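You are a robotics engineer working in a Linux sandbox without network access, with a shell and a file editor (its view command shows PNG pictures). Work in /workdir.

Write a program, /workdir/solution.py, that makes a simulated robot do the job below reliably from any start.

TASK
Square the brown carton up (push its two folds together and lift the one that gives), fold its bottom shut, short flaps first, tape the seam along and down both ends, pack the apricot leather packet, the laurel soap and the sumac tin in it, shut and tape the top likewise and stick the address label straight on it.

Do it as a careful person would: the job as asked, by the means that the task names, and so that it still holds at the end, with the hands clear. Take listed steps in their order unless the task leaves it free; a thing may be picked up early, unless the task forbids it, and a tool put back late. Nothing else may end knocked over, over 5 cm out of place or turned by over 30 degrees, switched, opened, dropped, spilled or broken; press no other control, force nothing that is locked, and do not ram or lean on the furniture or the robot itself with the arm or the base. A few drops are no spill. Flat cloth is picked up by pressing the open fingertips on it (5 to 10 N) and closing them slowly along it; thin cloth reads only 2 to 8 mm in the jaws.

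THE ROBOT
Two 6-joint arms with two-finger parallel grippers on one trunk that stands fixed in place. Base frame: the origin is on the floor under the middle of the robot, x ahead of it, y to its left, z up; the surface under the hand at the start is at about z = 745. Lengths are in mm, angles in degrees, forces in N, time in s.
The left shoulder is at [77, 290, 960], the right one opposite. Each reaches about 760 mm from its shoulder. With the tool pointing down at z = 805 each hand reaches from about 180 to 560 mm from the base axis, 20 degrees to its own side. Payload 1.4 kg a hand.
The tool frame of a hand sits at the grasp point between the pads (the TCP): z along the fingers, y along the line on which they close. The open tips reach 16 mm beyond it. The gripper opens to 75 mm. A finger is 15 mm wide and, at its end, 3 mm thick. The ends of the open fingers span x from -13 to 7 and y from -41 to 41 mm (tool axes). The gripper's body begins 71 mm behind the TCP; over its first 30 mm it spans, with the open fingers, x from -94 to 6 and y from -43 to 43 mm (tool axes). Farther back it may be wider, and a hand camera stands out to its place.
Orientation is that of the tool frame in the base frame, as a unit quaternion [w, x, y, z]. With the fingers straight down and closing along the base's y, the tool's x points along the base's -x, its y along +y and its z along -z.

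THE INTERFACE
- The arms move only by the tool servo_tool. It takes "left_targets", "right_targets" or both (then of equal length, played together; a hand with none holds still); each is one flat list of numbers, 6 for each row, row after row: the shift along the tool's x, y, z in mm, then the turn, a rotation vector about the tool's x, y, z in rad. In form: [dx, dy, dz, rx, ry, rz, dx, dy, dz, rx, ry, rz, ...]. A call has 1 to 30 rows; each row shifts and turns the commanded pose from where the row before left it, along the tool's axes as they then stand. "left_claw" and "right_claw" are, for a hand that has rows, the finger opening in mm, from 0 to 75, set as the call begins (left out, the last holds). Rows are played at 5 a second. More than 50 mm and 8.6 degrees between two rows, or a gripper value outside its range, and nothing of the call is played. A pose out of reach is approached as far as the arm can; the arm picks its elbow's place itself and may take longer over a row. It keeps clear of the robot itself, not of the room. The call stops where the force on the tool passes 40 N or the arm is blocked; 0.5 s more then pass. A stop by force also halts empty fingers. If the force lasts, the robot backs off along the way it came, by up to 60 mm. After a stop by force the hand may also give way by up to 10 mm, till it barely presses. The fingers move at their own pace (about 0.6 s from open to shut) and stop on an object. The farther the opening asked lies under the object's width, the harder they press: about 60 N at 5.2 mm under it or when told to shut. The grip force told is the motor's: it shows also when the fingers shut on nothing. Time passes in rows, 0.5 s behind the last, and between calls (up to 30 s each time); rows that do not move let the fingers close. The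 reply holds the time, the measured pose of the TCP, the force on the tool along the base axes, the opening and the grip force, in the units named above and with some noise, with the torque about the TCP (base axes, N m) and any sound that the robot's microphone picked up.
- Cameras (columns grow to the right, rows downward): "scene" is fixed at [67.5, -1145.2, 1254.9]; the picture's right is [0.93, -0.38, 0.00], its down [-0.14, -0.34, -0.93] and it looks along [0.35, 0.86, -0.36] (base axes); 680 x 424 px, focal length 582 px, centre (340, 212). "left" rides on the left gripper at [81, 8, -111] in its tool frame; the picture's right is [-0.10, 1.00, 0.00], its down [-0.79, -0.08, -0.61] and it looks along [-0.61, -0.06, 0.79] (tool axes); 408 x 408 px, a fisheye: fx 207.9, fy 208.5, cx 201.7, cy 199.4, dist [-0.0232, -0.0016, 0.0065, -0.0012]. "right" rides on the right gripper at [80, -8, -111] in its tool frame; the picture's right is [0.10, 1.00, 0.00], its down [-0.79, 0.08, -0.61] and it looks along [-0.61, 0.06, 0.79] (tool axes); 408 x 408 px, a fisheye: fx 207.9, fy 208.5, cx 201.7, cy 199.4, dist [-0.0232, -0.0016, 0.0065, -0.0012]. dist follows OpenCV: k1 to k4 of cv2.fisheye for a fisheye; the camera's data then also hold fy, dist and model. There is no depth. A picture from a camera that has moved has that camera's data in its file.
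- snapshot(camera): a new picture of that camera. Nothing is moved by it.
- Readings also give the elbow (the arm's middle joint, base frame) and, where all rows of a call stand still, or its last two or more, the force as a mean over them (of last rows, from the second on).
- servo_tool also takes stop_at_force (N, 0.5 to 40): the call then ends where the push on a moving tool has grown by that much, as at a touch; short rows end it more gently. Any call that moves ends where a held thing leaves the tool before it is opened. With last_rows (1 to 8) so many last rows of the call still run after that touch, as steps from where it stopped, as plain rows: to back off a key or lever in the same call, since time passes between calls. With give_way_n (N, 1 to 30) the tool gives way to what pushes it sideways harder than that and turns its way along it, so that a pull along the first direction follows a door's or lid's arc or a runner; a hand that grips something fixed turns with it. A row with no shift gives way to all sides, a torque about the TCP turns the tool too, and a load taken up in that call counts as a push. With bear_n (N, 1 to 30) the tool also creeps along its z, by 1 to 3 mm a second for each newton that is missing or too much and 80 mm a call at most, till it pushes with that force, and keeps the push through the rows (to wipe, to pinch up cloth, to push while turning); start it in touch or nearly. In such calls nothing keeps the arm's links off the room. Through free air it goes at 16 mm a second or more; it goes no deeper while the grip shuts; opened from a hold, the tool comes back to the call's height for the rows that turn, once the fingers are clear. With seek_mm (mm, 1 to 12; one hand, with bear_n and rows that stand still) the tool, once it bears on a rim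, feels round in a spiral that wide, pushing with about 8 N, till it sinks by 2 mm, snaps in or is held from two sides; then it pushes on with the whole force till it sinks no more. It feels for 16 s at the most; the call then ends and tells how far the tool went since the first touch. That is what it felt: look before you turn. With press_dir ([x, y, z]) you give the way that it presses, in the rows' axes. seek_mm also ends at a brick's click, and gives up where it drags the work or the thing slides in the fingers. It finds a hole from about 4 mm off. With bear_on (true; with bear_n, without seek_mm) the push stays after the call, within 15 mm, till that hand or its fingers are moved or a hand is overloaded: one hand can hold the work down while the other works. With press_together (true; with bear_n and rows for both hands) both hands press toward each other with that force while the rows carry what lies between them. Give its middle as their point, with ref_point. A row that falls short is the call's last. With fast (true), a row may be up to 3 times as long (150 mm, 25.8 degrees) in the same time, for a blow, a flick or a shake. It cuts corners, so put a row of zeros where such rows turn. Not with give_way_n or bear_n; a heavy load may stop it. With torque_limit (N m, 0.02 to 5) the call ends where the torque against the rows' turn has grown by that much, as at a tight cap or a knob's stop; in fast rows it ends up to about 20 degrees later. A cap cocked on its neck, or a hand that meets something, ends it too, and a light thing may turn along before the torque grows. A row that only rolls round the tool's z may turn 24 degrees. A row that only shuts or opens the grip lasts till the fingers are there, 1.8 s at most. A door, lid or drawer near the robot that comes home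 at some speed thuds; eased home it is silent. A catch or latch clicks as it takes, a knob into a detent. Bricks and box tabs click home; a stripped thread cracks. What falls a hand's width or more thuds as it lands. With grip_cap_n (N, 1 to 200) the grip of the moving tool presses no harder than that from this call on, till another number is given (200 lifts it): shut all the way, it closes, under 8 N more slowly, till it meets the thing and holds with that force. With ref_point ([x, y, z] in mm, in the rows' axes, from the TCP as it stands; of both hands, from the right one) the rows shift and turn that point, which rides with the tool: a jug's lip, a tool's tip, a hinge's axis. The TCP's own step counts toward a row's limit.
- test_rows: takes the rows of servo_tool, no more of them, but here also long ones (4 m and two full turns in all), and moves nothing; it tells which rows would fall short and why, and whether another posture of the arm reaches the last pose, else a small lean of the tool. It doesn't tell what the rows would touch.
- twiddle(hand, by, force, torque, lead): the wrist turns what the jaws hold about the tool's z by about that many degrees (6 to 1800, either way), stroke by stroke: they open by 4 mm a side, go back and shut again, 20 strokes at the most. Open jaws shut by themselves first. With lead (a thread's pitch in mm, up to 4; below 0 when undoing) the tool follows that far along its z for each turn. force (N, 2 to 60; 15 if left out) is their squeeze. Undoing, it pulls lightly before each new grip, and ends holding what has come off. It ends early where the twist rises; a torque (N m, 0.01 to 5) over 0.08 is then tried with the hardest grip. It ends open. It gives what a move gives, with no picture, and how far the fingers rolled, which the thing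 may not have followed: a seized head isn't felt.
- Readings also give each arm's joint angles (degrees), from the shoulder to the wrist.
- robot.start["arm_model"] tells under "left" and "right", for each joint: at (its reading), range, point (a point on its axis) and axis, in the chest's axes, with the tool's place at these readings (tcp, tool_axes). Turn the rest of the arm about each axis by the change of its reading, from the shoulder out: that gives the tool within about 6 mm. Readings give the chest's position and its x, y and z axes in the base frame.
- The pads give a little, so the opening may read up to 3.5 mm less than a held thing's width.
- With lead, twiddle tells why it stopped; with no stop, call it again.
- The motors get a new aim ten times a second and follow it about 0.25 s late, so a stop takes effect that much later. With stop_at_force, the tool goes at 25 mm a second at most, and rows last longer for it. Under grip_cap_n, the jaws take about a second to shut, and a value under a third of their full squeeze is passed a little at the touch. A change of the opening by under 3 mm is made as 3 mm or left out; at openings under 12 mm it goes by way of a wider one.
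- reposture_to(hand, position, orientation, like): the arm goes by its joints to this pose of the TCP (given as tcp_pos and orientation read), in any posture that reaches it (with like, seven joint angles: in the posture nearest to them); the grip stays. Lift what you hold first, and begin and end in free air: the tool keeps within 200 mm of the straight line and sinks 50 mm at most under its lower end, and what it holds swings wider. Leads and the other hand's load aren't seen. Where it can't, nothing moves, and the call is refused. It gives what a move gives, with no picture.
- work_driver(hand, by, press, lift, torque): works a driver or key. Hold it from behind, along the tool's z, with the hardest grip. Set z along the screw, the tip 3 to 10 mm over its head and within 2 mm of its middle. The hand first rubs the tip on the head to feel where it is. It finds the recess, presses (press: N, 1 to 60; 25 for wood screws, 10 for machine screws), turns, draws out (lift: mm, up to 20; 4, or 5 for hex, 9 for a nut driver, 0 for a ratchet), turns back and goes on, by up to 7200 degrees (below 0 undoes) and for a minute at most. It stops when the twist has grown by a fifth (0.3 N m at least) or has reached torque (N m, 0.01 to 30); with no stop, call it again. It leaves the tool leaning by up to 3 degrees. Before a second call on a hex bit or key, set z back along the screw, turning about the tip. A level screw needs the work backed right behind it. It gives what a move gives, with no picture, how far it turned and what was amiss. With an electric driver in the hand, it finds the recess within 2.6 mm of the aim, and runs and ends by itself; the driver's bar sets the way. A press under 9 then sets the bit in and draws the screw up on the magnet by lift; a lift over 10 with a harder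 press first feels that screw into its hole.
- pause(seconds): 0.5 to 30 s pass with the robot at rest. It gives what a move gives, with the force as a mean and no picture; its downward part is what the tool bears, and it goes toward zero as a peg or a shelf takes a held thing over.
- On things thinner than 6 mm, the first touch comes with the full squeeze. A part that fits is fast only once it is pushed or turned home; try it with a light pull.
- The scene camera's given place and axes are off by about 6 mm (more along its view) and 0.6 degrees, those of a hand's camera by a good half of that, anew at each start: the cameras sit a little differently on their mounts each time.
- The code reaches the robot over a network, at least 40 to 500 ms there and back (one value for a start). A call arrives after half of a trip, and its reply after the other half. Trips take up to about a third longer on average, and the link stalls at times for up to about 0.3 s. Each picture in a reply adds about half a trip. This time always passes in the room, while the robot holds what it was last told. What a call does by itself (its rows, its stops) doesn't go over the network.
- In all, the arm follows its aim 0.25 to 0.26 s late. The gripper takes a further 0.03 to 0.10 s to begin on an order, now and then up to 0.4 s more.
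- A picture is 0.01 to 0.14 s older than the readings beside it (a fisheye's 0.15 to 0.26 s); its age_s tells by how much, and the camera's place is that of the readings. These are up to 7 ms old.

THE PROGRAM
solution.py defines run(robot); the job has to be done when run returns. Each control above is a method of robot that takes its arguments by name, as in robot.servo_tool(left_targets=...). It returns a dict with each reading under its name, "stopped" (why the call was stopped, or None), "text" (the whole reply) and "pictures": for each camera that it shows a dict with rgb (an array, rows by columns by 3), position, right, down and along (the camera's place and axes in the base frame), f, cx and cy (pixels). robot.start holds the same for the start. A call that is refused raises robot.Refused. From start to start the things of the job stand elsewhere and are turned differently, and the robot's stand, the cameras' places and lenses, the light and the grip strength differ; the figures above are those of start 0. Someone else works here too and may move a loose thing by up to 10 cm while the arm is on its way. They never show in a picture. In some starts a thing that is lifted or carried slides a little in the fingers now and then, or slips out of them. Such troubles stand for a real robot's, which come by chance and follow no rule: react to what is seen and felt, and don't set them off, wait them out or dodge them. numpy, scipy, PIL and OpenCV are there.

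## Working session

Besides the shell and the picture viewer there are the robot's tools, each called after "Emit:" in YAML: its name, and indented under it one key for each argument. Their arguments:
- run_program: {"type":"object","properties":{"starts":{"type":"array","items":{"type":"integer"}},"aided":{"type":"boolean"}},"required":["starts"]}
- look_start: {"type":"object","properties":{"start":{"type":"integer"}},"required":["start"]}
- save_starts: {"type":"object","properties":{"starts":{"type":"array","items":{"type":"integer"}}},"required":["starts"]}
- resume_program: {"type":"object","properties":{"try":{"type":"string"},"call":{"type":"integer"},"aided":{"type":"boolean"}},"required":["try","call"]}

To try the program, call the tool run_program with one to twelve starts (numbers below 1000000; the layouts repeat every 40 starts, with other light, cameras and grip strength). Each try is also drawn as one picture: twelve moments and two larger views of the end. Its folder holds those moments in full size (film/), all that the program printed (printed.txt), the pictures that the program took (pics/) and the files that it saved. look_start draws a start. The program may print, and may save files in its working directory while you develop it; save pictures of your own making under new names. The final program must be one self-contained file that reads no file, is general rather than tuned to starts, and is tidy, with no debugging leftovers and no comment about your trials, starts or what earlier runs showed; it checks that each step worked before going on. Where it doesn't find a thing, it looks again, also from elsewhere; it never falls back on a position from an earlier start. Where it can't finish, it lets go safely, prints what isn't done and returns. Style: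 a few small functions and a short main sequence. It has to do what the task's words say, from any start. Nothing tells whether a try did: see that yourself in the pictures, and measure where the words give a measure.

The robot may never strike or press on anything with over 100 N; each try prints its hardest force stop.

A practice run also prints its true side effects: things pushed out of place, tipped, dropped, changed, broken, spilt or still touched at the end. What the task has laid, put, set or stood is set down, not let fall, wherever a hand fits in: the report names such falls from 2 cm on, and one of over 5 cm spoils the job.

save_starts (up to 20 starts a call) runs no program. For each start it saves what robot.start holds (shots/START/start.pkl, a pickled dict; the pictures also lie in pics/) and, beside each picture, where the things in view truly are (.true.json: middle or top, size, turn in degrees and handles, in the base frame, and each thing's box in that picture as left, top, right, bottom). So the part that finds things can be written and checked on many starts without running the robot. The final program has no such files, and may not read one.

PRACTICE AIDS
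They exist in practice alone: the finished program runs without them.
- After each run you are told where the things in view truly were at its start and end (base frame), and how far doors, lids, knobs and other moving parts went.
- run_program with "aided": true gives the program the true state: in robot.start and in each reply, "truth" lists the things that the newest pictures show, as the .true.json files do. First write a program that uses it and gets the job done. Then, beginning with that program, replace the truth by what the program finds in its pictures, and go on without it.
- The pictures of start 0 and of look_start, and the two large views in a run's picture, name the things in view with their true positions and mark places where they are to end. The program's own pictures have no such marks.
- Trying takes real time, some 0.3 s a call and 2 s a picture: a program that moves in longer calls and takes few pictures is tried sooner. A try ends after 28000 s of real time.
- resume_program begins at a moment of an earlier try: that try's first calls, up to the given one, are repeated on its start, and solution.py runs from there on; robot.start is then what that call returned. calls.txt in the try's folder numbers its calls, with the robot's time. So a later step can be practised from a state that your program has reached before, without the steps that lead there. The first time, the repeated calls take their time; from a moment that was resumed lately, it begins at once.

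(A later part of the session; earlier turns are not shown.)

```bash
cd /workdir; cat src/c_vision.py src/d_survey.py src/e_carton.py
```

```text
# ---------------------------------------------------------------- finding things

def shades(view):
    """Redness, yellowness and brightness of each pixel, against the table's."""
    logs = np.log(cv2.GaussianBlur(view.rgb, (0, 0), 0.6).astype(np.float32) + 8)
    return (logs @ [[1, 0, 1 / 3], [-1, 1, 1 / 3], [0, -1, 1 / 3]] - view.arm.tint).astype(np.float32)


def plan_view(views, z, xs, ys):
    """The shades of the level z as seen from above: at each place the median of the five steepest views."""
    grid = np.dstack([*np.meshgrid(xs, ys, indexing="ij"), np.full((len(xs), len(ys)), z)])
    layers, slants = [], []
    for view in views:
        uv, ray = view.pixels(grid).astype(np.float32), view.T[:3, 3] - grid
        seen = cv2.remap(view.clear(), uv, None, cv2.INTER_NEAREST) > 0
        layers.append(np.where(seen[..., None], cv2.remap(shades(view), uv, None, cv2.INTER_LINEAR), np.inf))
        slants.append(np.where(seen, np.hypot(ray[..., 0], ray[..., 1]) / ray[..., 2], np.inf))
    layers = np.sort(np.take_along_axis(np.array(layers), np.argsort(slants, axis=0)[:5, ..., None], 0), axis=0)
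    middle = np.isfinite(layers).sum(0, keepdims=True) // 2
    return np.nan_to_num(np.take_along_axis(layers, middle, 0)[0], posinf=-1)


def colours(plan):
    """How well each place of a plan view fits each colour, from 0 to 1."""
    red, yellow, light = np.moveaxis(plan, -1, 0)

    def every(*excess):
        return np.clip(0.5 + 5 * np.min(excess, axis=0), 0, 1)

    return {"red": every(red - 0.35, 0.1 - yellow), "green": every(-0.18 - red, yellow + 0.1),
            "orange": every(red - 0.05, yellow - 0.2), "white": every(light - 0.4, -0.15 - yellow),
            "black": every(-0.1 - red, -0.2 - yellow, 0.05 - light, light + 0.99),
            "wood": every(red + 0.12, yellow + 0.18),
            "card": every(light / 2 - 1.5 * red + 0.04, 0.55 - light, red + 0.2, 0.2 - np.abs(yellow))}


def spot(views, z, patches, yaws, near=(480, 0), reach=(330, 680)):
    """Where a pattern of patches (colour, weight, x, y, length, width) fits the level z best, and how well."""
    xs, ys = (np.arange(c - r, c + r, 4.0) for c, r in zip(near, reach))
    maps = colours(plan_view(views, z, xs, ys))
    size = int(max(np.hypot(abs(x) + a / 2, abs(y) + (b or a) / 2) for _, _, x, y, a, b in patches) / 4) + 1
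    cells = 4.0 * (np.indices((2 * size + 1,) * 2).transpose(1, 2, 0) - size)
    best = (-1, None)
    for yaw in yaws:
        score = 0
        for colour, weight, x, y, a, b in patches:
            off = np.abs(cells @ rz(yaw)[:2, :2] - [x, y])
            inside = (off <= [a / 2, b / 2]).all(-1) if b else np.linalg.norm(off, axis=-1) <= a / 2
            score += weight * cv2.filter2D(maps[colour], -1, inside / inside.sum(), borderType=cv2.BORDER_CONSTANT)
        i, j = np.unravel_index(score.argmax(), score.shape)
        if score[i, j] > best[0]:
            best = score[i, j], pose([xs[i], ys[j], TABLE], rz(yaw))
    return best


def outline(parts):
    """Points along the edges of blocks and of discs (which have two sizes only), and the edges' directions."""
    points, ways = [], []
    for T, half in parts:
        if len(half) == 2:
            turns = np.linspace(0, 2 * np.pi, int(half[0] * 0.6) + 8, endpoint=False)
            way = np.column_stack([-np.sin(turns), np.cos(turns), 0 * turns])
            local = np.column_stack([half[0] * np.cos(turns), half[0] * np.sin(turns), half[1] + 0 * turns])
        else:
            rows = [(np.roll([s, b, c], k) * half, np.eye(3)[k]) for k in range(3)
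                    for s in np.linspace(-1, 1, int(half[k] / 7) + 2)[1:-1]
                    for b in ((-1, 1) if half[k - 2] > 2 else (1,)) for c in ((-1, 1) if half[k - 1] > 2 else (1,))]
            local, way = map(np.array, zip(*rows))
        points.append(at(T, local))
        ways.append(way @ T[:3, :3].T)
    return np.vstack(points), np.vstack(ways)


def visible(view, points, parts):
    """Which points the view shows, with the parts in the way."""
    uv = np.clip(view.pixels(points).round().astype(int), 0, np.array(view.rgb.shape[1::-1]) - 1)
    seen = cv2.erode(view.clear(), np.ones((7, 7), np.uint8), borderValue=0)[uv[:, 1], uv[:, 0]] > 0
    for T, half in parts:
        half = np.maximum(np.r_[[0.75 * half[0]] * 2, half[1]] if len(half) == 2 else half - 0.7, 0.01)
        eye, ends = at(inv(T), view.T[:3, 3]), at(inv(T), points)
        hits = np.sort((np.array([-half, half])[:, None] - eye) / (ends - eye + 1e-9), axis=0)
        seen &= ~((hits[0].max(1) < hits[1].min(1)) & (hits[0].max(1) < 0.995))
    return seen


def edge_profiles(view, parts, points, ways, spread):
    """For each seen point: the edge strength across its edge, and how the model's numbers move it along that."""
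    seen = visible(view, points[0], parts)
    uv = view.pixels(points[:, seen])
    along = view.pixels(points[0, seen] + ways[seen]) - uv[0]
    along /= np.linalg.norm(along, axis=1, keepdims=True) + 1e-9
    across = along[:, ::-1] * [1, -1]
    moves = ((uv[1:] - uv[0]) * across).sum(-1).T * 10
    step = np.maximum(np.linalg.norm(moves * spread, axis=1) / 7, 0.4)[:, None]
    if not seen.any():
        return np.zeros((0, 41)), moves
    line = uv[0, :, None] + (step * np.arange(-21, 22))[..., None] * across[:, None]
    logs = np.log(view.rgb.astype(np.float32) + 25)
    cut = sum(cv2.remap(logs, (line + k * along[:, None]).astype(np.float32), None, cv2.INTER_LINEAR)
              for k in (-2, -1, 0, 1, 2)) / 5
    change = cut[:, 2:] - cut[:, :-2]
    strength = np.linalg.norm(change - 0.5 * change.mean(-1, keepdims=True), axis=-1)
    return strength / (strength.max(1, keepdims=True) + 0.025), moves / step


def fit(views, model, spread):
    """The numbers, from zero within about their spread, that lay the model on the pictures' edges, and how well."""
    rng, spread = np.random.default_rng(0), np.array(spread, float)
    x = np.zeros(len(spread))
    for scale in (1, 0.5, 0.22, 0.1, 0.04):
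        parts = model(x)
        points = np.array([outline(model(x + d))[0] for d in np.vstack([0 * x, 0.1 * np.eye(len(x))])])
        ways = outline(parts)[1]
        profiles, moves = map(np.vstack, zip(*[edge_profiles(v, parts, points, ways, scale * spread) for v in views]))
        if len(profiles) < 8:
            return x, 0.0
        pick = rng.permutation(len(profiles))[:900]
        profiles, moves, rows = profiles[pick], moves[pick], np.arange(len(pick))
        mean, cover = 0 * x, np.diag((1.3 * scale * spread) ** 2)
        for _ in range(10):
            tries = rng.multivariate_normal(mean, cover, 500)
            where = np.clip(20 + tries @ moves.T, 0, 39.99)
            cell, part = where.astype(int), where % 1
            score = (profiles[rows, cell] * (1 - part) + profiles[rows, cell + 1] * part).mean(1)
            best = np.argsort(0.004 * (((x + tries) / spread) ** 2).sum(1) - score)[:40]
            mean, cover = tries[best].mean(0), 0.8 * np.cov(tries[best].T) + 0.2 * cover
        x = x + mean
    return x, score[best].mean()


def moved(T, x):
    """T shifted by x[0], x[1] and x[3] along its axes and turned by x[2] about its z."""
    return T @ pose([x[0], x[1], x[3]], rz(x[2]))


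def locate(views, T, parts, spread=(8, 8, 5, 3)):
    """Refines the pose of a rigid thing that stands level."""
    x, quality = fit(views, lambda x: [(moved(T, x) @ P, half) for P, half in parts], spread)
    return moved(T, x), quality


def lying(x, y, top, *size):
    """A block or a disc (diameter, height) with its top at this height."""
    return block(pose([x, y, top - size[-1] / 2]), *size)


# Each thing has its origin on the table: the level and pattern to spot it by, the turns to try, and its parts.
THINGS = {
    "carton": (8, [("card", 2.6, 75, 0, 370, 262), ("card", -1.6, 75, 0, 430, 322)], range(-135, -44, 4),
               [lying(75, 0, 11, 370, 262, 0), *[lying(40, v, 11, 0, 70, 0) for v in (-95, 95)]]),
    "soap": (37, [("green", 1.5, 0, 0, 58, 46), ("green", -0.5, 0, 0, 80, 70)], range(0, 180, 10),
             [lying(0, 0, 37, 58, 46, 32)]),
    "tin": (31, [("red", 1.5, 0, 0, 54, 0), ("red", -1.2, 0, 0, 90, 0), ("white", 0.7, 0, 0, 20, 0),
                 ("white", -0.7, 0, 0, 90, 0)], [0], [lying(0, 0, 31, 54, 26)]),
    "packet": (25, [("orange", 1.8, 0, 0, 110, 50), ("orange", -1.5, 0, 0, 140, 80), ("white", 0.6, 0, 0, 44, 22),
                    ("white", -0.6, 0, 0, 140, 80)], range(0, 180, 6), [lying(0, 0, 25, 110, 50, 20)]),
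    "label": (80, [("white", 1, 0, 0, 62, 100), ("white", -0.6, 0, 0, 110, 150), ("black", 0.7, 0, 37, 120, 110)],
              range(0, 360, 6), [lying(0, 0, 80, 62, 100, 0), lying(0, 37, 79.5, 120, 110, 75)]),
    "gun": (50, [("red", 0.7, 0, 0, 70, 0), ("orange", 0.6, 0, 0, 104, 0), ("red", 0.5, -122, -27.5, 125, 24)],
            range(0, 360, 5), [lying(0, 0, 59, 72, 2), lying(0, 0, 59, 104, 50), lying(103, -59, 60, 23, 50),
                               lying(-123, -27.5, 49, 125, 22, 34)]),
    "stand": (15, [("white", 1, 25, 0, 50, 340), ("white", -1, -25, 0, 50, 340)], range(-36, 37, 6), []),
}


def find(views, name, **where):
    """Where a thing is, and how sure the colours and the edges are of it."""
    z, patches, yaws, parts = THINGS[name]
    score, T = spot(views, TABLE + z, patches, yaws, **where)
    T, quality = locate(views, T, parts)
    return T, score, quality


def learn_tint(arm, views):
    plan = plan_view([v for v in views if v.arm is arm], TABLE, np.arange(260, 620, 10), np.arange(-300, 400, 10))
    arm.tint = arm.tint + np.median(plan.reshape(-1, 3), axis=0)


# ---------------------------------------------------------------- looking

ITEMS = ("packet", "soap", "tin")
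SURVEY = [[0, 9, 99, 72, 90, 0], [2, 33, 68, 78, 90, 80], [10, 23, 91, 58, 125, 32], [5, 0, 112, 26, 135, 80],
          [20, -3, 117, 14, 105, 11], [-8, 12, 104, 44, 90, -20], [38, 22, 88, 58, 97, 38], [36, 14, 96, 52, 80, -55],
          [25, 8, 98, 42, 50, -80], [10, 22, 84, 73, 90, -95], [14, 3, 119, 46, 52, -12], [30, 30, 72, 66, 112, -20]]


def note(bot, name, T):
    """Remembers where a thing lies and keeps the arms off it."""
    bot.known[name] = T
    parts = [block(P, *(2 * half[[0, 0, 1]] if len(half) == 2 else 2 * half)) for P, half in THINGS[name][3]]
    if name == "gun":
        parts.append(block(pose([65, -25, 34], rz(-40)), 100, 40, 52))
    bot.room[name] = [(T @ P, half) for P, half in parts]


def peek(bot, side, target, distance=270, rolls=(0, 40, -40, 80, -80)):
    """Takes a picture of a place from as steeply above as the hand can get."""
    def ways():
        for far, tilt, roll in itertools.product((1, 1.25, 1.5), (0, 15, 30, 45), rolls):
            R = hand(bot.arm[side].bearing(target), tilt, roll)
            yield [pose(target - R @ (far * distance * unit([-0.26, 0, 0.96]) + [81, 0, -111]), R)]

    bot.go(side, bot.choose(side, ways(), enough=30, least=15)[0], hold=2)
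    return bot.look(side)


def look_round(bot, target, sides=SIDES, distance=330):
    """Takes two pictures of a place with each hand."""
    views = []
    for side in sides:
        if other(side) in sides and bot.apart(side, bot.arm[side].q)[0] < 120:
            bot.go(other(side), REST)
        views += [peek(bot, side, target, distance, rolls) for rolls in ((70, 50), (-70, -50))]
    return views


def survey(bot):
    """Looks over the table from many postures, calibrates the arms on these views and finds the things."""
    views = []
    for k in range(len(SURVEY)):
        bot.swing(left=SURVEY[k - 4], right=SURVEY[k], hold=2)
        views += [bot.look(side) for side in SIDES]
    if calibrate(list(bot.arm.values()), views) < 300:
        raise Trouble("the cameras' pictures do not agree")
    for arm in bot.arm.values():
        learn_tint(arm, views)
    found = {name: find(views, name)[0] for name in ("carton", "gun", "label", *ITEMS)}
    level = np.median([T[2, 3] for T in found.values()])
    for arm in bot.arm.values():
        arm.lift(TABLE - level)
    for view in views:
        view.place()
    for name, T in found.items():
        note(bot, name, pose([*T[:2, 3], TABLE], T[:3, :3]))
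    survey_room(bot, views)


def survey_room(bot, views):
    """Notes the trays, the stand with the instructions and the wall beside the table."""
    bot.room["trays"] = [block(bot.known["gun"] @ pose([-21, 37, 6]), 340, 250, 12),
                         block(bot.known["label"] @ pose([0, -42, 6]), 180, 300, 12)]
    stand = spot(views, TABLE + 15, *THINGS["stand"][1:3], near=(690, 0), reach=(170, 450))[1]
    bot.room["stand"] = [block(stand @ pose([0, 0, 0], ry(12)) @ pose([70, 0, 150]), 160, 440, 330)]
    ys = np.arange(300, 900, 4.0)
    wood = colours(plan_view(views, TABLE, np.arange(280, 700, 8.0), ys))["wood"].mean(0)
    bot.room["wall"] = [block(pose([400, ys[np.cumsum(wood - 0.3).argmax()] + 145, 1000]), 1600, 200, 1200)]


# ---------------------------------------------------------------- the carton's shape

# The carton's frame lies in its middle: x along the long walls, z toward the end that is worked on.
WALLS = ("far", "near", "left", "right")
BOARD = 3.6
FINGERS = np.array([(x, k * y, z) for z in np.linspace(16, -58, 16) for k in (-1, 1)
                    for thick in [np.interp(z, [-58, -30, -10, 16], [22, 15, 5, 3])]
                    for x, y in ((5, 0), (z - 22, 0), (5, thick), (z - 22, min(thick, 6)), (max(z - 22, -25), thick))])


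def wall(B, name, corner=90.0):
    """A frame in the middle of a wall's inner face, with y outward; corner is the angle between the walls."""
    half = B @ pose(R=rz(180 * (name in ("near", "right"))))
    if name in ("left", "right"):
        return half @ pose(rz(corner) @ [75, 0, 0])
    return half @ pose([110, 0, 0], rz(corner - 180))


def flap(B, name, angle, corner=90.0, end=1):
    """A frame on a flap's outer face at its hinge, with y outward and z along the flap; 90 degrees is shut."""
    hinge = 55.5 if name in ("left", "right") else 52
    return wall(B, name, corner) @ pose(R=ry(90 - 90 * end)) @ pose([0, 0, hinge], rx(angle)) @ pose([0, BOARD, 0])


def panels(B, upper, lower, corner=90.0):
    """The four walls and the eight flaps, at these angles, as blocks."""
    sizes = (150, 150, 220, 220)
    parts = [block(wall(B, name, corner) @ pose([0, BOARD / 2, 0]), size + 4, BOARD, 111 if size > 200 else 104)
             for name, size in zip(WALLS, sizes)]
    return parts + [block(flap(B, name, angle, corner, end) @ pose([0, -BOARD / 2, 37.5]), size - 6, BOARD, 75)
                    for end, angles in ((1, upper), (-1, lower)) for name, size, angle in zip(WALLS, sizes, angles)]


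def tube(C, corner):
    """The frame of a carton that lies on its front wall, whose frame is C."""
    return C @ pose([0, 0, BOARD], rx(90)) @ pose(rz(corner) @ [75, 0, 0])


def touching(F, R, radius, along=0.0, finger=0, opening=0.0):
    """The pose in which one finger (or both, when shut) rests on the flap F with its tip this far from the hinge."""
    points = (FINGERS[finger * FINGERS[:, 1] >= 0] - [-1, 0, 16]) @ (F[:3, :3].T @ R).T
    return tip(at(F, [along, -points[points[:, 2] + radius < 77, 1].min(), radius]), R, y=finger * opening / 2)
```

```bash
cd /workdir; cat src/f_square.py src/g_fold.py
```

```text
# ---------------------------------------------------------------- squaring the carton up

def facing(C, bearing, tilt, roll=0):
    """A hand's orientation, with its bearing counted from the way the lying carton's top points."""
    return C[:3, :3] @ hand(90 + bearing, tilt, roll)


def see_flat(bot):
    C = bot.known["carton"]
    views = [peek(bot, side, at(C, [u, -20, 0]), 300) for side, u in zip(SIDES, (-30, 190))]
    C, score, quality = find(views, "carton", near=C[:2, 3], reach=(330, 400))
    if score < 0.8 or quality < 0.35:
        raise Trouble("the flat carton is not to be seen")
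    note(bot, "carton", pose([*C[:2, 3], TABLE], C[:3, :3]))
    return bot.known["carton"]


def roomy_place(bot, C):
    """The place near C where the flat carton lies within easy reach and has room beside its folds."""
    rim = outline([lying(75, 0, 10, 370, 262, 0)])[0]
    folds = [[-124, 0, 10], [-140, 0, 80], [275, 0, 10], [290, 0, 70]]
    best = (-np.inf, C)
    for x, dy, yaw in itertools.product(range(440, 521, 10), range(-90, 91, 10), range(-105, -74, 5)):
        T = pose([x, C[1, 3] + dy, TABLE], rz(yaw))
        room = bot.spaces(at(T, np.vstack([folds, rim])), ("table", "carton"))
        score = min(room[4:].min(), 12) * 3 + np.minimum(room[:4], [22, 50, 22, 50]).sum()
        score -= 0.2 * abs(x - 480) + 0.5 * abs(yaw + 90) + 0.03 * abs(T[1, 3] - 40)
        score -= max(325 - at(T, [125, -143, 0])[0], 0)
        best = max(best, (score, T), key=lambda pair: pair[0])
    return best[1]


def slide_flat(bot, C, to):
    """Presses on the flat carton with both hands and slides it."""
    def hands(T, z):
        return {side: tip(at(T, [u, -20, z]), hand(bot.arm[side].bearing(at(C, [u, 0, 0])) / 2, 20))
                for side, u in zip(SIDES, (-30, 190))}

    bot.meet(**hands(C, 50), claws=(50, 50))
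    bot.move(**hands(C, 11), speed=60)
    bot.move(**hands(C, 11), left_push=-4 * UP, right_push=-4 * UP, hold=1)
    ways = {side: hands(to, 0)[side][:3, 3] - T[:3, 3] for side, T in hands(C, 0).items()}
    drag = {side + "_push": 3.2 * way / max(np.linalg.norm(way), 15) - 4 * UP for side, way in ways.items()}
    bot.move(**hands(blend(C, to, 0.15), 11), **drag, speed=30)
    bot.move(**hands(to, 11), speed=40, hold=2)
    bot.move(**hands(to, 11), left_push=0 * UP, right_push=0 * UP, hold=1)
    bot.move(**hands(to, 60))
    note(bot, "carton", to)


def lay_out(bot):
    """Slides the flat carton to where both hands can work on it."""
    to = roomy_place(bot, bot.known["carton"])
    for _ in range(3):
        C = see_flat(bot)
        off, turned = gap(C, to)
        if off < 12 and turned < 4:
            return
        slide_flat(bot, C, to)
    see_flat(bot)


def pinch_back_flap(bot, C):
    """Hooks a finger under the upper long flap where it overhangs, pinches it and bends it up."""
    def hook(v, z, opening=28, tilt=48):
        R = facing(C, 15, tilt, -90)
        return tip(at(C, [125, v, z]), R, y=-np.sign(R[2, 1]) * (opening / 2 + 1.5))

    def press(z):
        return tip(at(C, [70, 5, z]), facing(C, -25, 25))

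    right = bot.arm["right"]
    bot.meet(press(50), hook(-143, 45), (50, 28))
    bot.move(left=press(22), right=hook(-143, 12))
    bot.move(left=press(9), right=hook(-143, -2), speed=30)
    bot.move(left=press(9), right=hook(-143, -2), left_push=-20 * UP, right_push=-2 * UP, hold=2)
    z = right.true()[2, 3] - hook(-143, 0)[2, 3]
    bot.move(right=hook(-142, z + 2), right_push=0 * UP, speed=20)
    bot.move(right=hook(-126, z + 2), speed=20)
    bot.move(right=hook(-123, z + 7), right_push=6 * C[:3, 1], speed=10)
    bot.move(right=hook(-123, z + 12, 4), right_claw=0, right_push=4 * C[:3, 1] + 2 * UP, speed=15, hold=3)
    print("z", z, "width", right.width)
    for angle in (15, 30, 45, 60):
        along, normal = rx(-angle) @ [0, -1, 0], C[:3, :3] @ rx(-angle) @ UP
        bot.move(right=hook(-55.5 + 68 * along[1], z + 6 + 68 * along[2], 4, min(48, 90 - angle)),
                 right_push=5 * normal, speed=15)
    return z


def crack_open(bot):
    """Lifts the upper wall by its flap, so that the folds are no longer dead flat."""
    def grip(depth, corner=0):
        p = [125, -55.5, z + 9] + rx(-44) @ [0, -depth, 0] + ry(-corner) @ [150, 0, 0] - [150, 0, 0]
        return tip(at(C, p), facing(C, 5, 46, -90))

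    def fold(height):
        return tip(at(C, [-104, -40, height]), C[:3, :3] @ rz(90) @ rx(-25) @ hand(0, 10))

    C = bot.known["carton"]
    z = pinch_back_flap(bot, C)
    bot.move(right=grip(68), right_push=0 * UP, speed=20)
    bot.grip("right", 14)
    bot.move(right=grip(40), speed=30)
    print("deep", bot.grip("right", 0))
    bot.move(left=back(bot.arm["left"].goal, 30), left_push=0 * UP, left_claw=0)
    bot.move(left=[fold(40), fold(15)])
    bot.move(left=fold(5), left_push=-6 * UP, speed=30)
    for corner in (15, 30, 48):
        bot.move(right=grip(40, corner), right_push=2 * C[:3, :3] @ ry(-corner) @ UP, speed=30)
    snap(bot, "lifted")
    bot.move(right=grip(40, 18), right_push=0 * UP, speed=40)
    bot.grip("right", 30)
    bot.move(right=back(bot.arm["right"].goal, 50), left=fold(60), left_push=0 * UP, speed=60)
    see_tube(bot, C, 7)


def see_tube(bot, C, corner, spread=8):
    """Measures where the carton lies on its front wall, how far it is open and how far its flap is bent."""
    def model(x):
        return panels(tube(moved(C, x), corner + x[4]), (0, 0, -29 + x[5], 0), (0, 0, 0, 0), corner + x[4])

    bot.room["carton"] = model(np.zeros(6))
    views = [peek(bot, side, at(tube(C, corner), [u, 0, 90]), 300) for side, u in zip(SIDES, (-60, 60))]
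    x, quality = fit(views, model, (spread, spread, spread / 2, 2, spread / 2, 8))
    bot.known.update(carton=moved(C, x * [1, 1, 1, 0, 0, 0]), corner=corner + x[4], bent=-29 + x[5])
    bot.room["carton"] = model(x)
    return quality


def push_folds(bot):
    """Pushes the two folds together and lifts the right one over, far enough for the walls to stay square."""
    def left(u, z, lean):
        return tip(at(C, [u, 0, z]), C[:3, :3] @ ry(-lean) @ hand(90, 10))

    def right(corner, lean, slide=0.0):
        R = C[:3, :3] @ ry(-lean) @ hand(90, 15)
        edge = [110 + slide + BOARD * np.sin(np.radians(corner)), 5, BOARD + 2] + ry(-corner) @ [150, 0, 0]
        return pose(at(C, edge) - R @ [-1, 4.5, -2], R)

    C, start = bot.known["carton"], bot.known["corner"]
    bot.meet(left(-126, 40, 5), shifted(right(start, 10, 14), 45 * UP), (0, 0))
    bot.move(left=left(-124, 0, 5), right=right(start, 10, 12), speed=40)
    bot.move(left=left(-114, 1, 5), right=right(start, 10), speed=20)
    for corner, force, lean, over in ((start + 2, 7, 5, 10), (20, 9, 5, 12), (40, 7, 5, 18), (65, 5.3, 15, 28),
                                      (92, 4.7, 35, 38)):
        push = force * C[:3, :3] @ unit(ry(-corner) @ [150, 0, 0] + [220, 0, 0])
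        slide = 130 * (1 - np.cos(np.radians(corner))) * (corner > 30)
        bot.move(left=left(slide - 114, 1 if corner < 30 else 4, lean), right=right(corner, over, slide),
                 left_push=push * [1, 1, 0], right_push=-push, speed=40)
        snap(bot, corner)
    bot.move(left=left(slide - 114, 4, 35), right=right(96, 40, slide), left_push=0 * UP,
             right_push=-3.5 * C[:3, 0] - 8 * UP, speed=10)
    bot.move(left=[left(slide - 150, 50, 35), left(slide - 270, 190, 25)])
    for corner, side, down in ((110, 1.8, 8), (130, 1, 7), (148, 0, 6)):
        bot.move(right=right(corner, 40, slide), right_push=-side * C[:3, 0] - down * UP, speed=40, hold=2)
    snap(bot, "over")
    bot.move(right=[right(corner, 40, slide) for corner in (130, 110, 90)], right_push=0 * UP, speed=60)
    bot.move(right=shifted(right(90, 30, slide + 30), 30 * UP))
    see_tube(bot, C @ pose([slide - 30, 0, 0]), 89, 16)


# ---------------------------------------------------------------- standing the carton up and folding its flaps

def pinch(F, skew, depth, along=0.0, camera=-1):
    """The pose of a hand that holds the flap F from above; its camera is on this side, its tips lean the other way."""
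    z = ry(camera * skew) @ -UP
    return F @ tip([along, -BOARD / 2, depth], axes(z, [camera, 0, 0]))


def note_box(bot, B, upper, lower=None, corner=None):
    known = bot.known
    known.update(box=B, upper=np.array(upper, float), lower=known["lower"] if lower is None else lower,
                 corner=known["corner"] if corner is None else corner)
    bot.room["carton"] = panels(B, known["upper"], known["lower"], known["corner"])


def see_box(bot, sides=SIDES, spread=8, bend=6):
    """Measures where the carton stands, how square it is and how its upper flaps stand."""
    def model(x):
        return panels(moved(B, x), upper + x[5:], lower, corner + x[4])

    B, upper, lower, corner = (bot.known[key] for key in ("box", "upper", "lower", "corner"))
    views = look_round(bot, at(B, [0, 0, 50]), sides)
    x, quality = fit(views, model, (spread, spread, spread / 2, 2, 4, *[bend] * 4))
    note_box(bot, moved(B, x), upper + x[5:], corner=corner + x[4])
    return quality


def stand_up(bot):
    """Takes the carton by its bent flap and stands it on its top flaps, bottom up."""
    def holding(B, sag=0):
        return pinch(flap(B, "left", bent - sag, corner), 38, 38)

    corner, bent = bot.known["corner"], bot.known["bent"]
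    start, end = tube(bot.known["carton"], corner), pose([385, -78, TABLE + 130.5], rz(14))
    bot.meet(back(holding(start), 70), REST, (50, None))
    bot.move(left=holding(start), speed=60)
    print("grip", bot.grip("left", 0, 6, grip_cap_n=30))
    bot.arm["left"].carry(0.8, at(inv(holding(start)), start[:3, 3]))
    way, turns = [], [heading(B[:3, 0]) for B in (start, end)]
    for s in np.linspace(0, 1, 9):
        B = pose(blend(start, end, s)[:3, 3] + np.sin(np.pi * s) * np.array([-40, 60, 0]),
                 rz(turns[0] + s ** 1.5 * (turns[1] - turns[0])) @ rx(90 - 90 * s))
        B[2, 3] = TABLE + 30 + np.abs(B[2, :3]) @ [114, 79, 131]
        way.append(holding(B, 4 * s))
    bot.move(left=way, speed=100, spin=25, hold=3)
    bot.move(left=shifted(holding(end, 2), 3 * UP), speed=30)
    bot.arm["left"].carry()
    bot.move(left=shifted(holding(end), 2 * UP), hold=2)
    bot.grip("left", 40, grip_cap_n=200)
    bot.move(left=back(holding(end), 60))
    note_box(bot, end, (0, 0, bent, 0), (0, 0, 0, 0))
    see_box(bot)


def hold_flap(bot, name, skew, camera, along=0):
    """Pinches an upper flap with the left hand, to keep the carton in its place."""
    B, upper, corner = (bot.known[key] for key in ("box", "upper", "corner"))
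    grip = pinch(flap(B, name, upper[WALLS.index(name)], corner), skew, 41, along, camera)
    bot.meet(back(grip, 60), REST, (34, None))
    bot.move(left=grip, speed=60)
    if bot.grip("left", 0, 5) < 1.5:
        raise Trouble(f"the {name} flap is not between the fingers")


def let_go(bot, side, width=34, away=60):
    bot.move(**{side: bot.arm[side].goal, side + "_push": 0 * UP})
    bot.grip(side, width)
    bot.move(**{side: back(bot.arm[side].goal, away)})
    bot.arm[side].carry()


def error(arm):
    """How far the point where the hand pushes lies from where it is meant to be."""
    return at(arm.true(), arm.contact) - at(arm.goal, arm.contact)


def bend(bot, side, name, turns, play=0):
    """Pushes a flap inward while the other hand holds the carton, keeps it there till it has set, and lets it back.

    The turns are the hand's bearing, tilt and roll at the start, half way and at the end. A short flap is pushed with
    shut fingers and folded far enough to spring back to level; a long one is pushed with one finger's pad.
    """
    def touch(angle):
        R = B[:3, :3] @ hand(*(np.interp(angle, [0, to / 2, to], values) for values in zip(*turns)))
        slack = play * np.clip((100 - angle) / 20, -1, 1) * np.clip(angle / 15, 0, 1) * B[:3, 0]
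        return shifted(touching(flap(B, name, angle, corner), R, 56, 9 * short, finger, opening), give + slack)

    def press(angle, aside=0):
        """Tells by how many degrees the flap lags."""
        F, force = flap(B, name, angle, corner), np.interp(angle - upper[k], [0, 22, 90, 155], [0, 4.6, 4.6, 3.6])
        down = np.interp(angle, [-10, 15, 50], [0, 1.5 if short else 3, 0])
        push = F[:3, :3] @ [aside, -force * (1 if short else 1.5) - more, -down]
        if holder.width < 10:
            holder.contact = at(inv(holder.goal), at(touch(angle), pusher.contact))
        if not bot.move(**{side: touch(angle), side + "_push": push, other(side): holder.goal,
                           other(side) + "_push": -push * [0.8, 0.8, 0]}, speed=45):
            raise Trouble(f"the {name} flap does not fold")
        moved_by = error(holder) * [1, 1, 0] - give
        give[:] += 0.7 * moved_by
        lag = (error(pusher) - moved_by) @ F[:3, 1]
        print(f"{angle:.0f}:{lag:.0f}", end=" ")
        return lag

    B, corner, upper = (bot.known[key] for key in ("box", "corner", "upper"))
    pusher, holder, k, more, give = bot.arm[side], bot.arm[other(side)], WALLS.index(name), 0, np.zeros(3)
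    short, to, opening, finger = (True, 158, 0, 0) if k < 2 else (False, 90, 28, 1 if side == "left" else -1)
    pusher.carry(contact=(-1, finger * opening / 2, 14))
    if pusher.width < 10 and gap(pusher.goal, touch(upper[k]))[0] < 40:
        bot.grip(side, opening)
    else:
        bot.go(side, back(touch(upper[k] - 10), 35), opening)
    bot.move(**{side: touch(upper[k] - 10)}, speed=60)
    for angle in [*np.linspace(upper[k] + 10, to, int((to - upper[k]) / 14)), to]:
        lag = press(angle)
        for aside in (2.5, -2.5, 4, -4):
            if 93 < angle < 125 and lag > 9:
                lag = press(angle, aside)
        more = np.clip(more + 0.08 * lag, -1.5, 2)
    bot.robot.pause(seconds=25)
    upper[k] = 0.6 * to
    note_box(bot, B, upper)
    way = [touch(angle) for angle in np.linspace(to, 0.6 * to - 12, 5)]
    bot.move(**{side: way[1], other(side): holder.goal}, left_push=0 * UP, right_push=0 * UP, speed=60)
    bot.move(**{side: way[2:] + [shifted(way[-1], 25 * UP)]}, speed=80)
    pusher.carry()
    snap(bot, "free")


def fold_short(bot):
    hold_flap(bot, "near", 44, 1, 18)
    bend(bot, "right", "far", [(4, 50, 0), (13, 19, 0), (0, 18, 0)])
    let_go(bot, "left")
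    hold_flap(bot, "left", 20, -1)
    bend(bot, "right", "near", [(0, 10, 0)] * 3, play=4)


def fold_long(bot):
    bend(bot, "right", "right", [(45, 32, -42)] * 3)
    B = bot.known["box"]
    stop = tip(at(B, [0, -85, 43]), B[:3, :3] @ hand(90, 37))
    bot.arm["right"].carry(contact=(-8, 0, 8))
    bot.go("right", shifted(stop, -25 * B[:3, 1]), 70)
    bot.move(right=stop, speed=50)
    bend(bot, "left", "left", [(-45, 30, 42)] * 3)
    bot.move(right=shifted(stop, -25 * B[:3, 1]))
    bot.arm["right"].carry()
    print(see_box(bot), bot.known["upper"], bot.known["corner"])
```

```bash
cd /workdir; cat src/h_tape.py dev/devkit.py; cat dev/e32.py; echo ------; cat dev/e33.py; cat dev/go.sh dev/mk.sh; ls runs | tail -8
```

```text
# ---------------------------------------------------------------- taping

ROLLER = np.array([103, -59, 34.0])
GUN_BALLS = [(0, 0, 34, 56), (103, -59, 22, 13), (103, -59, 46, 13), (70, -35, 12, 22), (70, -35, 45, 20),
             *[(x, -27.5, 32, 20) for x in (-90, -120, -150, -172)]]
GUN_GRIP = tip([-72, -27.5, 12], ry(-45) @ DOWN)


def see(bot, side, name, distance=260):
    """Looks for a thing where it was last seen."""
    T = bot.known[name]
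    views = [peek(bot, side, T[:3, 3], distance, rolls) for rolls in ((40, 20, 0), (-40, -20, 0))]
    T, score, quality = find(views, name, near=T[:2, 3], reach=(260, 260))
    print(name, T[:3, 3], heading(T[:3, 0]), score, quality)
    note(bot, name, pose([*T[:2, 3], TABLE], T[:3, :3]))
    return T


def hold_gun(bot, held):
    """Notes how the gun lies in the right hand."""
    bot.known["held"] = held
    bot.arm["right"].carry(4.0, at(held, [-10, -10, 30]), at(held, ROLLER), [(*at(held, b[:3]), b[3]) for b in GUN_BALLS])


def rolling(bot, x, z, angle):
    """The right hand's pose with the gun's roller at this place over the seam and its nose down by the angle."""
    return bot.known["box"] @ pose([x, 0, z], ry(angle) @ rx(90)) @ pose(-ROLLER) @ inv(bot.known["held"])


def take_gun(bot):
    G = see(bot, "right", "gun")
    bot.go("right", shifted(G @ GUN_GRIP, 60 * UP), 50)
    bot.settle("right", shifted(G @ GUN_GRIP, 35 * UP))
    bot.move(right=G @ GUN_GRIP, speed=50, hold=2)
    print(bot.grip("right", 0, 6))
    hold_gun(bot, inv(bot.arm["right"].true()) @ G)
    del bot.room["gun"]
    bot.move(right=shifted(G @ GUN_GRIP, 90 * UP), speed=60)
    bot.go("right", shifted(rolling(bot, 60, 50, 50), -170 * bot.known["box"][:3, 1]))


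def put_gun(bot):
    """Lays the gun back where it lay."""
    G, arm = bot.known["gun"], bot.arm["right"]
    down = G @ inv(bot.known["held"])
    bot.go("right", shifted(down, 70 * UP))
    bot.move(right=shifted(down, 15 * UP), speed=50, hold=2)
    snap(bot, "over")
    bot.move(right=shifted(down, 2 * UP), speed=20, hold=1)
    arm.carry()
    bot.move(right=down, hold=3)
    snap(bot, "down")
    bot.grip("right", 50)
    bot.move(right=shifted(down, 70 * UP), speed=80)
    note(bot, "gun", G)


def hold_down(bot, x, bearing, tilt, steps):
    """Presses on the top with the left hand's open fingertips, one on each long flap."""
    def on(z):
        return tip(at(B, [x, 0, z]), B[:3, :3] @ hand(bearing, tilt), x=4)

    B = bot.known["box"]
    bot.go("left", on(steps[0][0] + 25), 75)
    bot.arm["left"].carry(contact=(4, 0, 16))
    for z, force in steps:
        bot.move(left=on(z), left_push=-force * UP, speed=30, hold=1)
    note_box(bot, B, [90] * 4)


def lift_off(bot):
    left = bot.arm["left"]
    bot.move(left=left.goal, left_push=0 * UP, hold=1)
    bot.move(left=[shifted(left.goal, bot.known["box"][:3, :3] @ by) for by in ([0, 0, 25], [0, 130, 35])], speed=80)
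    left.carry()


def tape(bot):
    """Rolls one strip up the far wall, along the seam and down the near wall, and cuts it."""
    def roll(x, z, angle, along, up, exact=False):
        off = np.zeros(3)
        for _ in range(1 + exact):
            bot.move(right=shifted(rolling(bot, x, z, angle), B[:3, :3] @ (trim - off)), speed=30, spin=15, hold=2,
                     right_push=B[:3, :3] @ [along, 0, up])
            off = at(inv(B) @ right.true(), right.contact) - [x, 0, z]
            trim[1] -= 0.7 * off[1]
            print(bot.robot.n, (x, z, angle), off + [x, 0, z], right.felt() @ B[:3, :3])
            off *= [along == 0, 0, up == 0]

    B, right, trim = bot.known["box"], bot.arm["right"], np.zeros(3)
    hold_down(bot, -10, -52, 68, ((100, 0), (86, 5), (74, 9), (63, 13), (60, 20)))
    bot.go("right", rolling(bot, 155, 10, 62))
    roll(134, 6, 70, 0, 0, True)
    roll(126, 6, 75, -2, 0, True)
    roll(125, 6, 75, -7.5, 0)
    roll(125, 28, 71, -7.5, 0)
    roll(125, 47, 66, -7.5, 0)
    snap(bot, "far")
    roll(126, 55, 60, -1, 0)
    roll(120, 72, 55, 0, 0)
    roll(104, 71, 52, 0, -2, True)
    roll(103, 71, 52, 0, -9)
    roll(85, 71, 50, -0.5, -10)
    lift_off(bot)
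    for x in (30, -40, -103):
        roll(x, 71, 42, -0.5, -8)
    hold_down(bot, 10, -70, 62, ((63, 0), (60, 20)))
    roll(-110, 71, 41, 0, -2)
    roll(-127, 66, 40, 0, 0)
    roll(-127, 48, 39, 1.5, 0, True)
    roll(-125, 48, 39, 7.5, 0)
    roll(-125, 26, 39, 7.5, 0)
    roll(-125, 5, 41, 7.5, 0)
    snap(bot, "near")
    roll(-129, 3, 44, 0, 0)
    roll(-131, -8, 48, 0, 0)
    roll(-135, -10, 55, 0, 0)
    roll(-140, -12, 62, 0, 0)
    roll(-165, -12, 62, 0, 0)
    snap(bot, "cut")
    lift_off(bot)

# ---- development only
import pickle, os, time
np.set_printoptions(precision=1, suppress=True, linewidth=200)
class Spy:
    """counts calls, logs replies"""
    def __init__(s, robot): s.r = robot; s.start = robot.start; s.n = 0; s.log = []; s.Refused = getattr(robot, 'Refused', Exception)
    def __getattr__(s, name):
        def call(**a):
            r = getattr(s.r, name)(**a); s.n += 1; s.last = r
            s.log.append((s.n, name, {k: v for k, v in r.items() if k != 'pictures'}))
            if r.get('stopped') or 'out of reach' in r['text']: print('  call', s.n, 'STOP', r['stopped'] or [l for l in r['text'].split('\n') if 'reach' in l])
            for l in r['text'].split('\n'):
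                if 'sound' in l or 'heard' in l or 'microphone' in l: print('  call', s.n, l)
            return r
        return call
VIEWS = []
_look = Robot.look
def _spy_look(self, name):
    v = _look(self, name); v.n = self.robot.n; v.name = name; v.truth = self.robot.last.get('truth'); v.hands = {s: a.true() for s, a in self.arm.items()}
    if v.arm: v.motors, v.sense, v.aim = v.arm.motors, v.arm.sense, v.arm.aim
    VIEWS.append(v); return v
Robot.look = _spy_look
_send = Robot.send
def _spy_send(self, steps, options):
    ok = _send(self, steps, options); self.robot.log[-1][2]['sent'] = {s: a.sent for s, a in self.arm.items()}
    return ok
Robot.send = _spy_send
def view_dict(v):
    d = dict(v.__dict__); d['arm'] = v.arm.side if v.arm else None; return d
def dump(g):
    pickle.dump(dict(views=[view_dict(v) for v in VIEWS], log=g.robot.log, arms={s: a.__dict__ for s, a in g.arm.items()}), open('log.pkl', 'wb'))
def checkpoint(g, name, **state):
    pickle.dump(dict(n=g.robot.n, arms={s: dict(a.__dict__) for s, a in g.arm.items()}, state=state, room=g.room, known=g.known), open(f'ck_{name}.pkl', 'wb'))
    print('checkpoint', name, 'at call', g.robot.n)
def fix_arm(a):
    a.twist = np.zeros((6, 4, 4)); a.twist[:, :3, :3] = np.cross(np.eye(3), a.axis[:, None]); a.twist[:, :3, 3] = np.cross(a.point, a.axis)
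    a.load = getattr(a, 'load', []); a.rise = getattr(a, 'rise', 0.); a.tint = getattr(a, 'tint', np.array([.24, .36, 4.58]))
def restore(robot, path):
    d = pickle.load(open(path, 'rb')); g = Robot.__new__(Robot); g.robot = Spy(robot); g.robot.n = d['n']; g.reply = robot.start; g.arm = {}
    g.room = Robot(robot).room if 'arm_model' in robot.start else Robot(type('S', (), dict(start=pickle.load(open('/workdir/shots/0/start.pkl', 'rb'))))).room
    g.room.update(d.get('room', {})); g.known = d.get('known', {})
    for s in SIDES:
        g.arm[s] = Arm.__new__(Arm); g.arm[s].push = np.zeros(3); g.arm[s].sense = np.zeros(6); g.arm[s].carry(); g.arm[s].__dict__.update(d['arms'][s])
        fix_arm(g.arm[s])
        if 'aim' not in d['arms'][s]: g.arm[s].aim = g.arm[s].aim_for(g.arm[s].row())
    return g, d['state']
def tell(g, tag=''):
    out = [tag]
    for s, a in g.arm.items():
        out.append(f"{s[0]} {a.true()[:3,3].round()} e{(a.true()[:3,3]-a.goal[:3,3]).round()} a{gap(a.true(),a.goal)[1]:.0f} F{a.force.round()} w{a.width:.0f}")
    print(g.robot.n, *out)
SHORT = {'back bottom flap': 'Bb', 'front bottom flap': 'Fb', 'left bottom flap': 'Lb', 'right bottom flap': 'Rb', 'back top flap': 'Bt', 'front top flap': 'Ft', 'left top flap': 'Lt', 'right top flap': 'Rt', 'left wall': 'L', 'right wall': 'R', 'back wall': 'B'}
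KNOWN = {}
def carton_truth(g, tag=''):
    out = []
    for t in g.robot.last.get('truth') or []:
        KNOWN[t['name']] = t
        n = t['name'].replace('brown carton', '').strip()
        if n in SHORT: out.append(f"{SHORT[n]}{t['now']:.0f}")
        elif n == '': out.append(f"C{np.array(t['centre']).astype(int)}y{t['yaw']:.0f}t{t.get('tilt')}")
    print('   ', tag, *sorted(out))
def snap(g, tag='', cams=('scene',)):
    for c in cams: v = g.look(c); v.tag = tag
    tell(g, tag); carton_truth(g)
def tip_at(g, s, x=-1.0, y=0.0): return at(g.arm[s].true(), [x, y, 16])

def aim(g, side, eye, target, up=(1, 0, 0), off=22):
    """tool pose whose camera is at eye and has the target 'off' degrees above the picture's centre"""
    z = unit(np.subtract(target, eye)); R = axes(z, -np.asarray(up, float)) @ ry(37.6 - off)
    return pose(np.asarray(eye, float) - R @ [81, 8 if side == 'left' else -8, -111], R)
def tell(g, tag=''):
    out = [tag]
    for s, a in g.arm.items():
        if s in QUIET: continue
        out.append(f"{s[0]} {at(a.true(), a.contact).round()} e{(at(a.true(), a.contact)-at(a.goal, a.contact)).round()} a{gap(a.true(),a.goal)[1]:.0f} P{a.felt()} w{a.width:.0f}")
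    print(g.robot.n, *out)
QUIET = set()
def carton_truth(g, tag='', seen={}):
    out = []
    for t in g.robot.last.get('truth') or []:
        KNOWN[t['name']] = t
        n = t['name'].replace('brown carton', '').strip()
        if n in SHORT: k, s = SHORT[n], f"{t['now']:.0f}"
        elif n == '' or 'tray' not in n and n != 'inside': k, s = n[-5:] or 'C', f"{np.array(t['centre']).astype(int)}y{t['yaw']:.0f}t{t.get('tilt')}"
        else: continue
        if seen.get(k) != s.replace('-0', '0'): out.append(k + s)
        seen[k] = s.replace('-0', '0')
    if out: print('   ', tag, *sorted(out))
_fit = fit
def fit(views, model, spread):
    x, q = _fit(views, model, spread); FITS.append(([v.n for v in views], model(x), model(0 * x)))
    if VERBOSE: print('      fit', [v.n for v in views][-4:], x, round(q, 2))
    return x, q
FITS = []; VERBOSE = True
_dump = dump
def dump(g):
    _dump(g); pickle.dump(FITS, open('fits.pkl', 'wb'))
def stages(robot, *steps, ck=None):
    global VERBOSE
    g = restore(robot, f'/workdir/runs/{ck}.pkl')[0] if ck else Robot(Spy(robot))
    try:
        for step in steps:
            VERBOSE = step is not survey
            step(g); checkpoint(g, step.__name__); tell(g); carton_truth(g)
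    except Trouble as e:
        print('TROUBLE', e); snap(g, 'trouble')
    finally: dump(g)
def best_view(g, side, p, normal, n=6000):
    """a posture whose camera sees the point p on a surface with this normal"""
    arm = g.arm[side]; lo, hi = arm.limits(); rng = np.random.default_rng(0); sgn = 1 if side == 'left' else -1
    def score(q):
        F = arm.chain(q)[0]; eye = F[:, :3, :3] @ [81, 8 * sgn, -111] + F[:, :3, 3]; d = p - eye; dist = np.linalg.norm(d, axis=1); d /= dist[:, None]
        loc = np.einsum('nij,ni->nj', F[:, :3, :3], d); off = np.degrees(np.arccos(loc @ unit([-.2, 0, .98])))
        return np.minimum(-(d @ normal), .8) / np.maximum(dist, 150) * 200 - np.maximum(off - 18, 0) * .02 - np.maximum(30 - g.clearance(side, q), 0) * .05
    q = rng.uniform(np.maximum(lo + 6, [-60, -50, 25, -80, 0, -115]), np.minimum(hi - 6, [80, 80, 160, 85, 180, 115]), (n, 6)); s = score(q)
    for sc in (10, 6, 3, 2):
        q = np.clip(np.repeat(q[np.argsort(-s)[:10]], 100, 0) + rng.normal(0, sc, (1000, 6)), np.maximum(lo + 6, [-90, -90, 25, -90, -90, -115]), hi - 6); s = score(q)
    print('view score', s.max().round(2), q[s.argmax()].round()); return q[s.argmax()]
def inspect(g):
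    B = g.known['box']; g.go('right', REST)
    for p, n in (((-113, 0, 30), (-1, 0, 0)), ((0, 0, 59), (0, 0, 1)), ((113, 0, 30), (1, 0, 0))):
        g.go('left', best_view(g, 'left', at(B, p), B[:3, :3] @ n), hold=3); g.look('left')
def run(robot): stages(robot, stand_up, fold_short, fold_long, take_gun, tape, put_gun, inspect, ck='045_start14/ck_push_folds')
------
def st(g, x, z, a, fx, fz, **k):
    B = g.known['box']
    g.move(right=rolling(g, x, z, a), right_push=fx * B[:3, 0] + fz * UP + k.get('fy', 0) * B[:3, 1], speed=k.get('speed', 30), spin=15, hold=2)
    R = g.arm['right']; G = inv(B) @ R.true() @ g.known['held']
    print(g.robot.n, (x, z, a), 'roller', at(G, ROLLER), 'alpha', round(np.degrees(np.arctan2(-G[2, 0], G[0, 0]))), 'P', R.felt() @ B[:3, :3])
    if k.get('look'): g.look('scene'); carton_truth(g)
def near_test(g):
    L = g.arm['left']
    g.move(left=L.goal, left_push=-20 * UP, hold=3)
    for a in (42, 28):
        st(g, -128, 10, a, 7, 0); st(g, -128, 30, a, 7, 1); st(g, -128, 48, a, 7, 1, look=1); st(g, -128, 30, a, 7, -1); st(g, -128, 10, a, 7, -1, look=1)
def run(robot): stages(robot, near_test, ck='062_start14/ck_tape2')
#!/bin/bash
# go.sh exp.py start : build + dry run
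cd /workdir; rm -f v/a.png; dev/mk.sh $1; python3 dev/dry.py ${2:-14} > /tmp/dry.txt 2>&1; grep -E "DRY|TROUBLE" /tmp/dry.txt | cut -c1-160 | head -${3:-14}; grep -A40 Traceback /tmp/dry.txt | grep -v '\^\^' | tail -9 | cut -c1-200; echo built
#!/bin/bash
# mk.sh exp.py : solution.py = src + devkit + experiment
cd /workdir; cat src/[a-y]_*.py dev/devkit.py "$@" > solution.py
059_start14
060_start14
061_start14
062_start14
063_start14
064_start14
065_start14
066_start14
```

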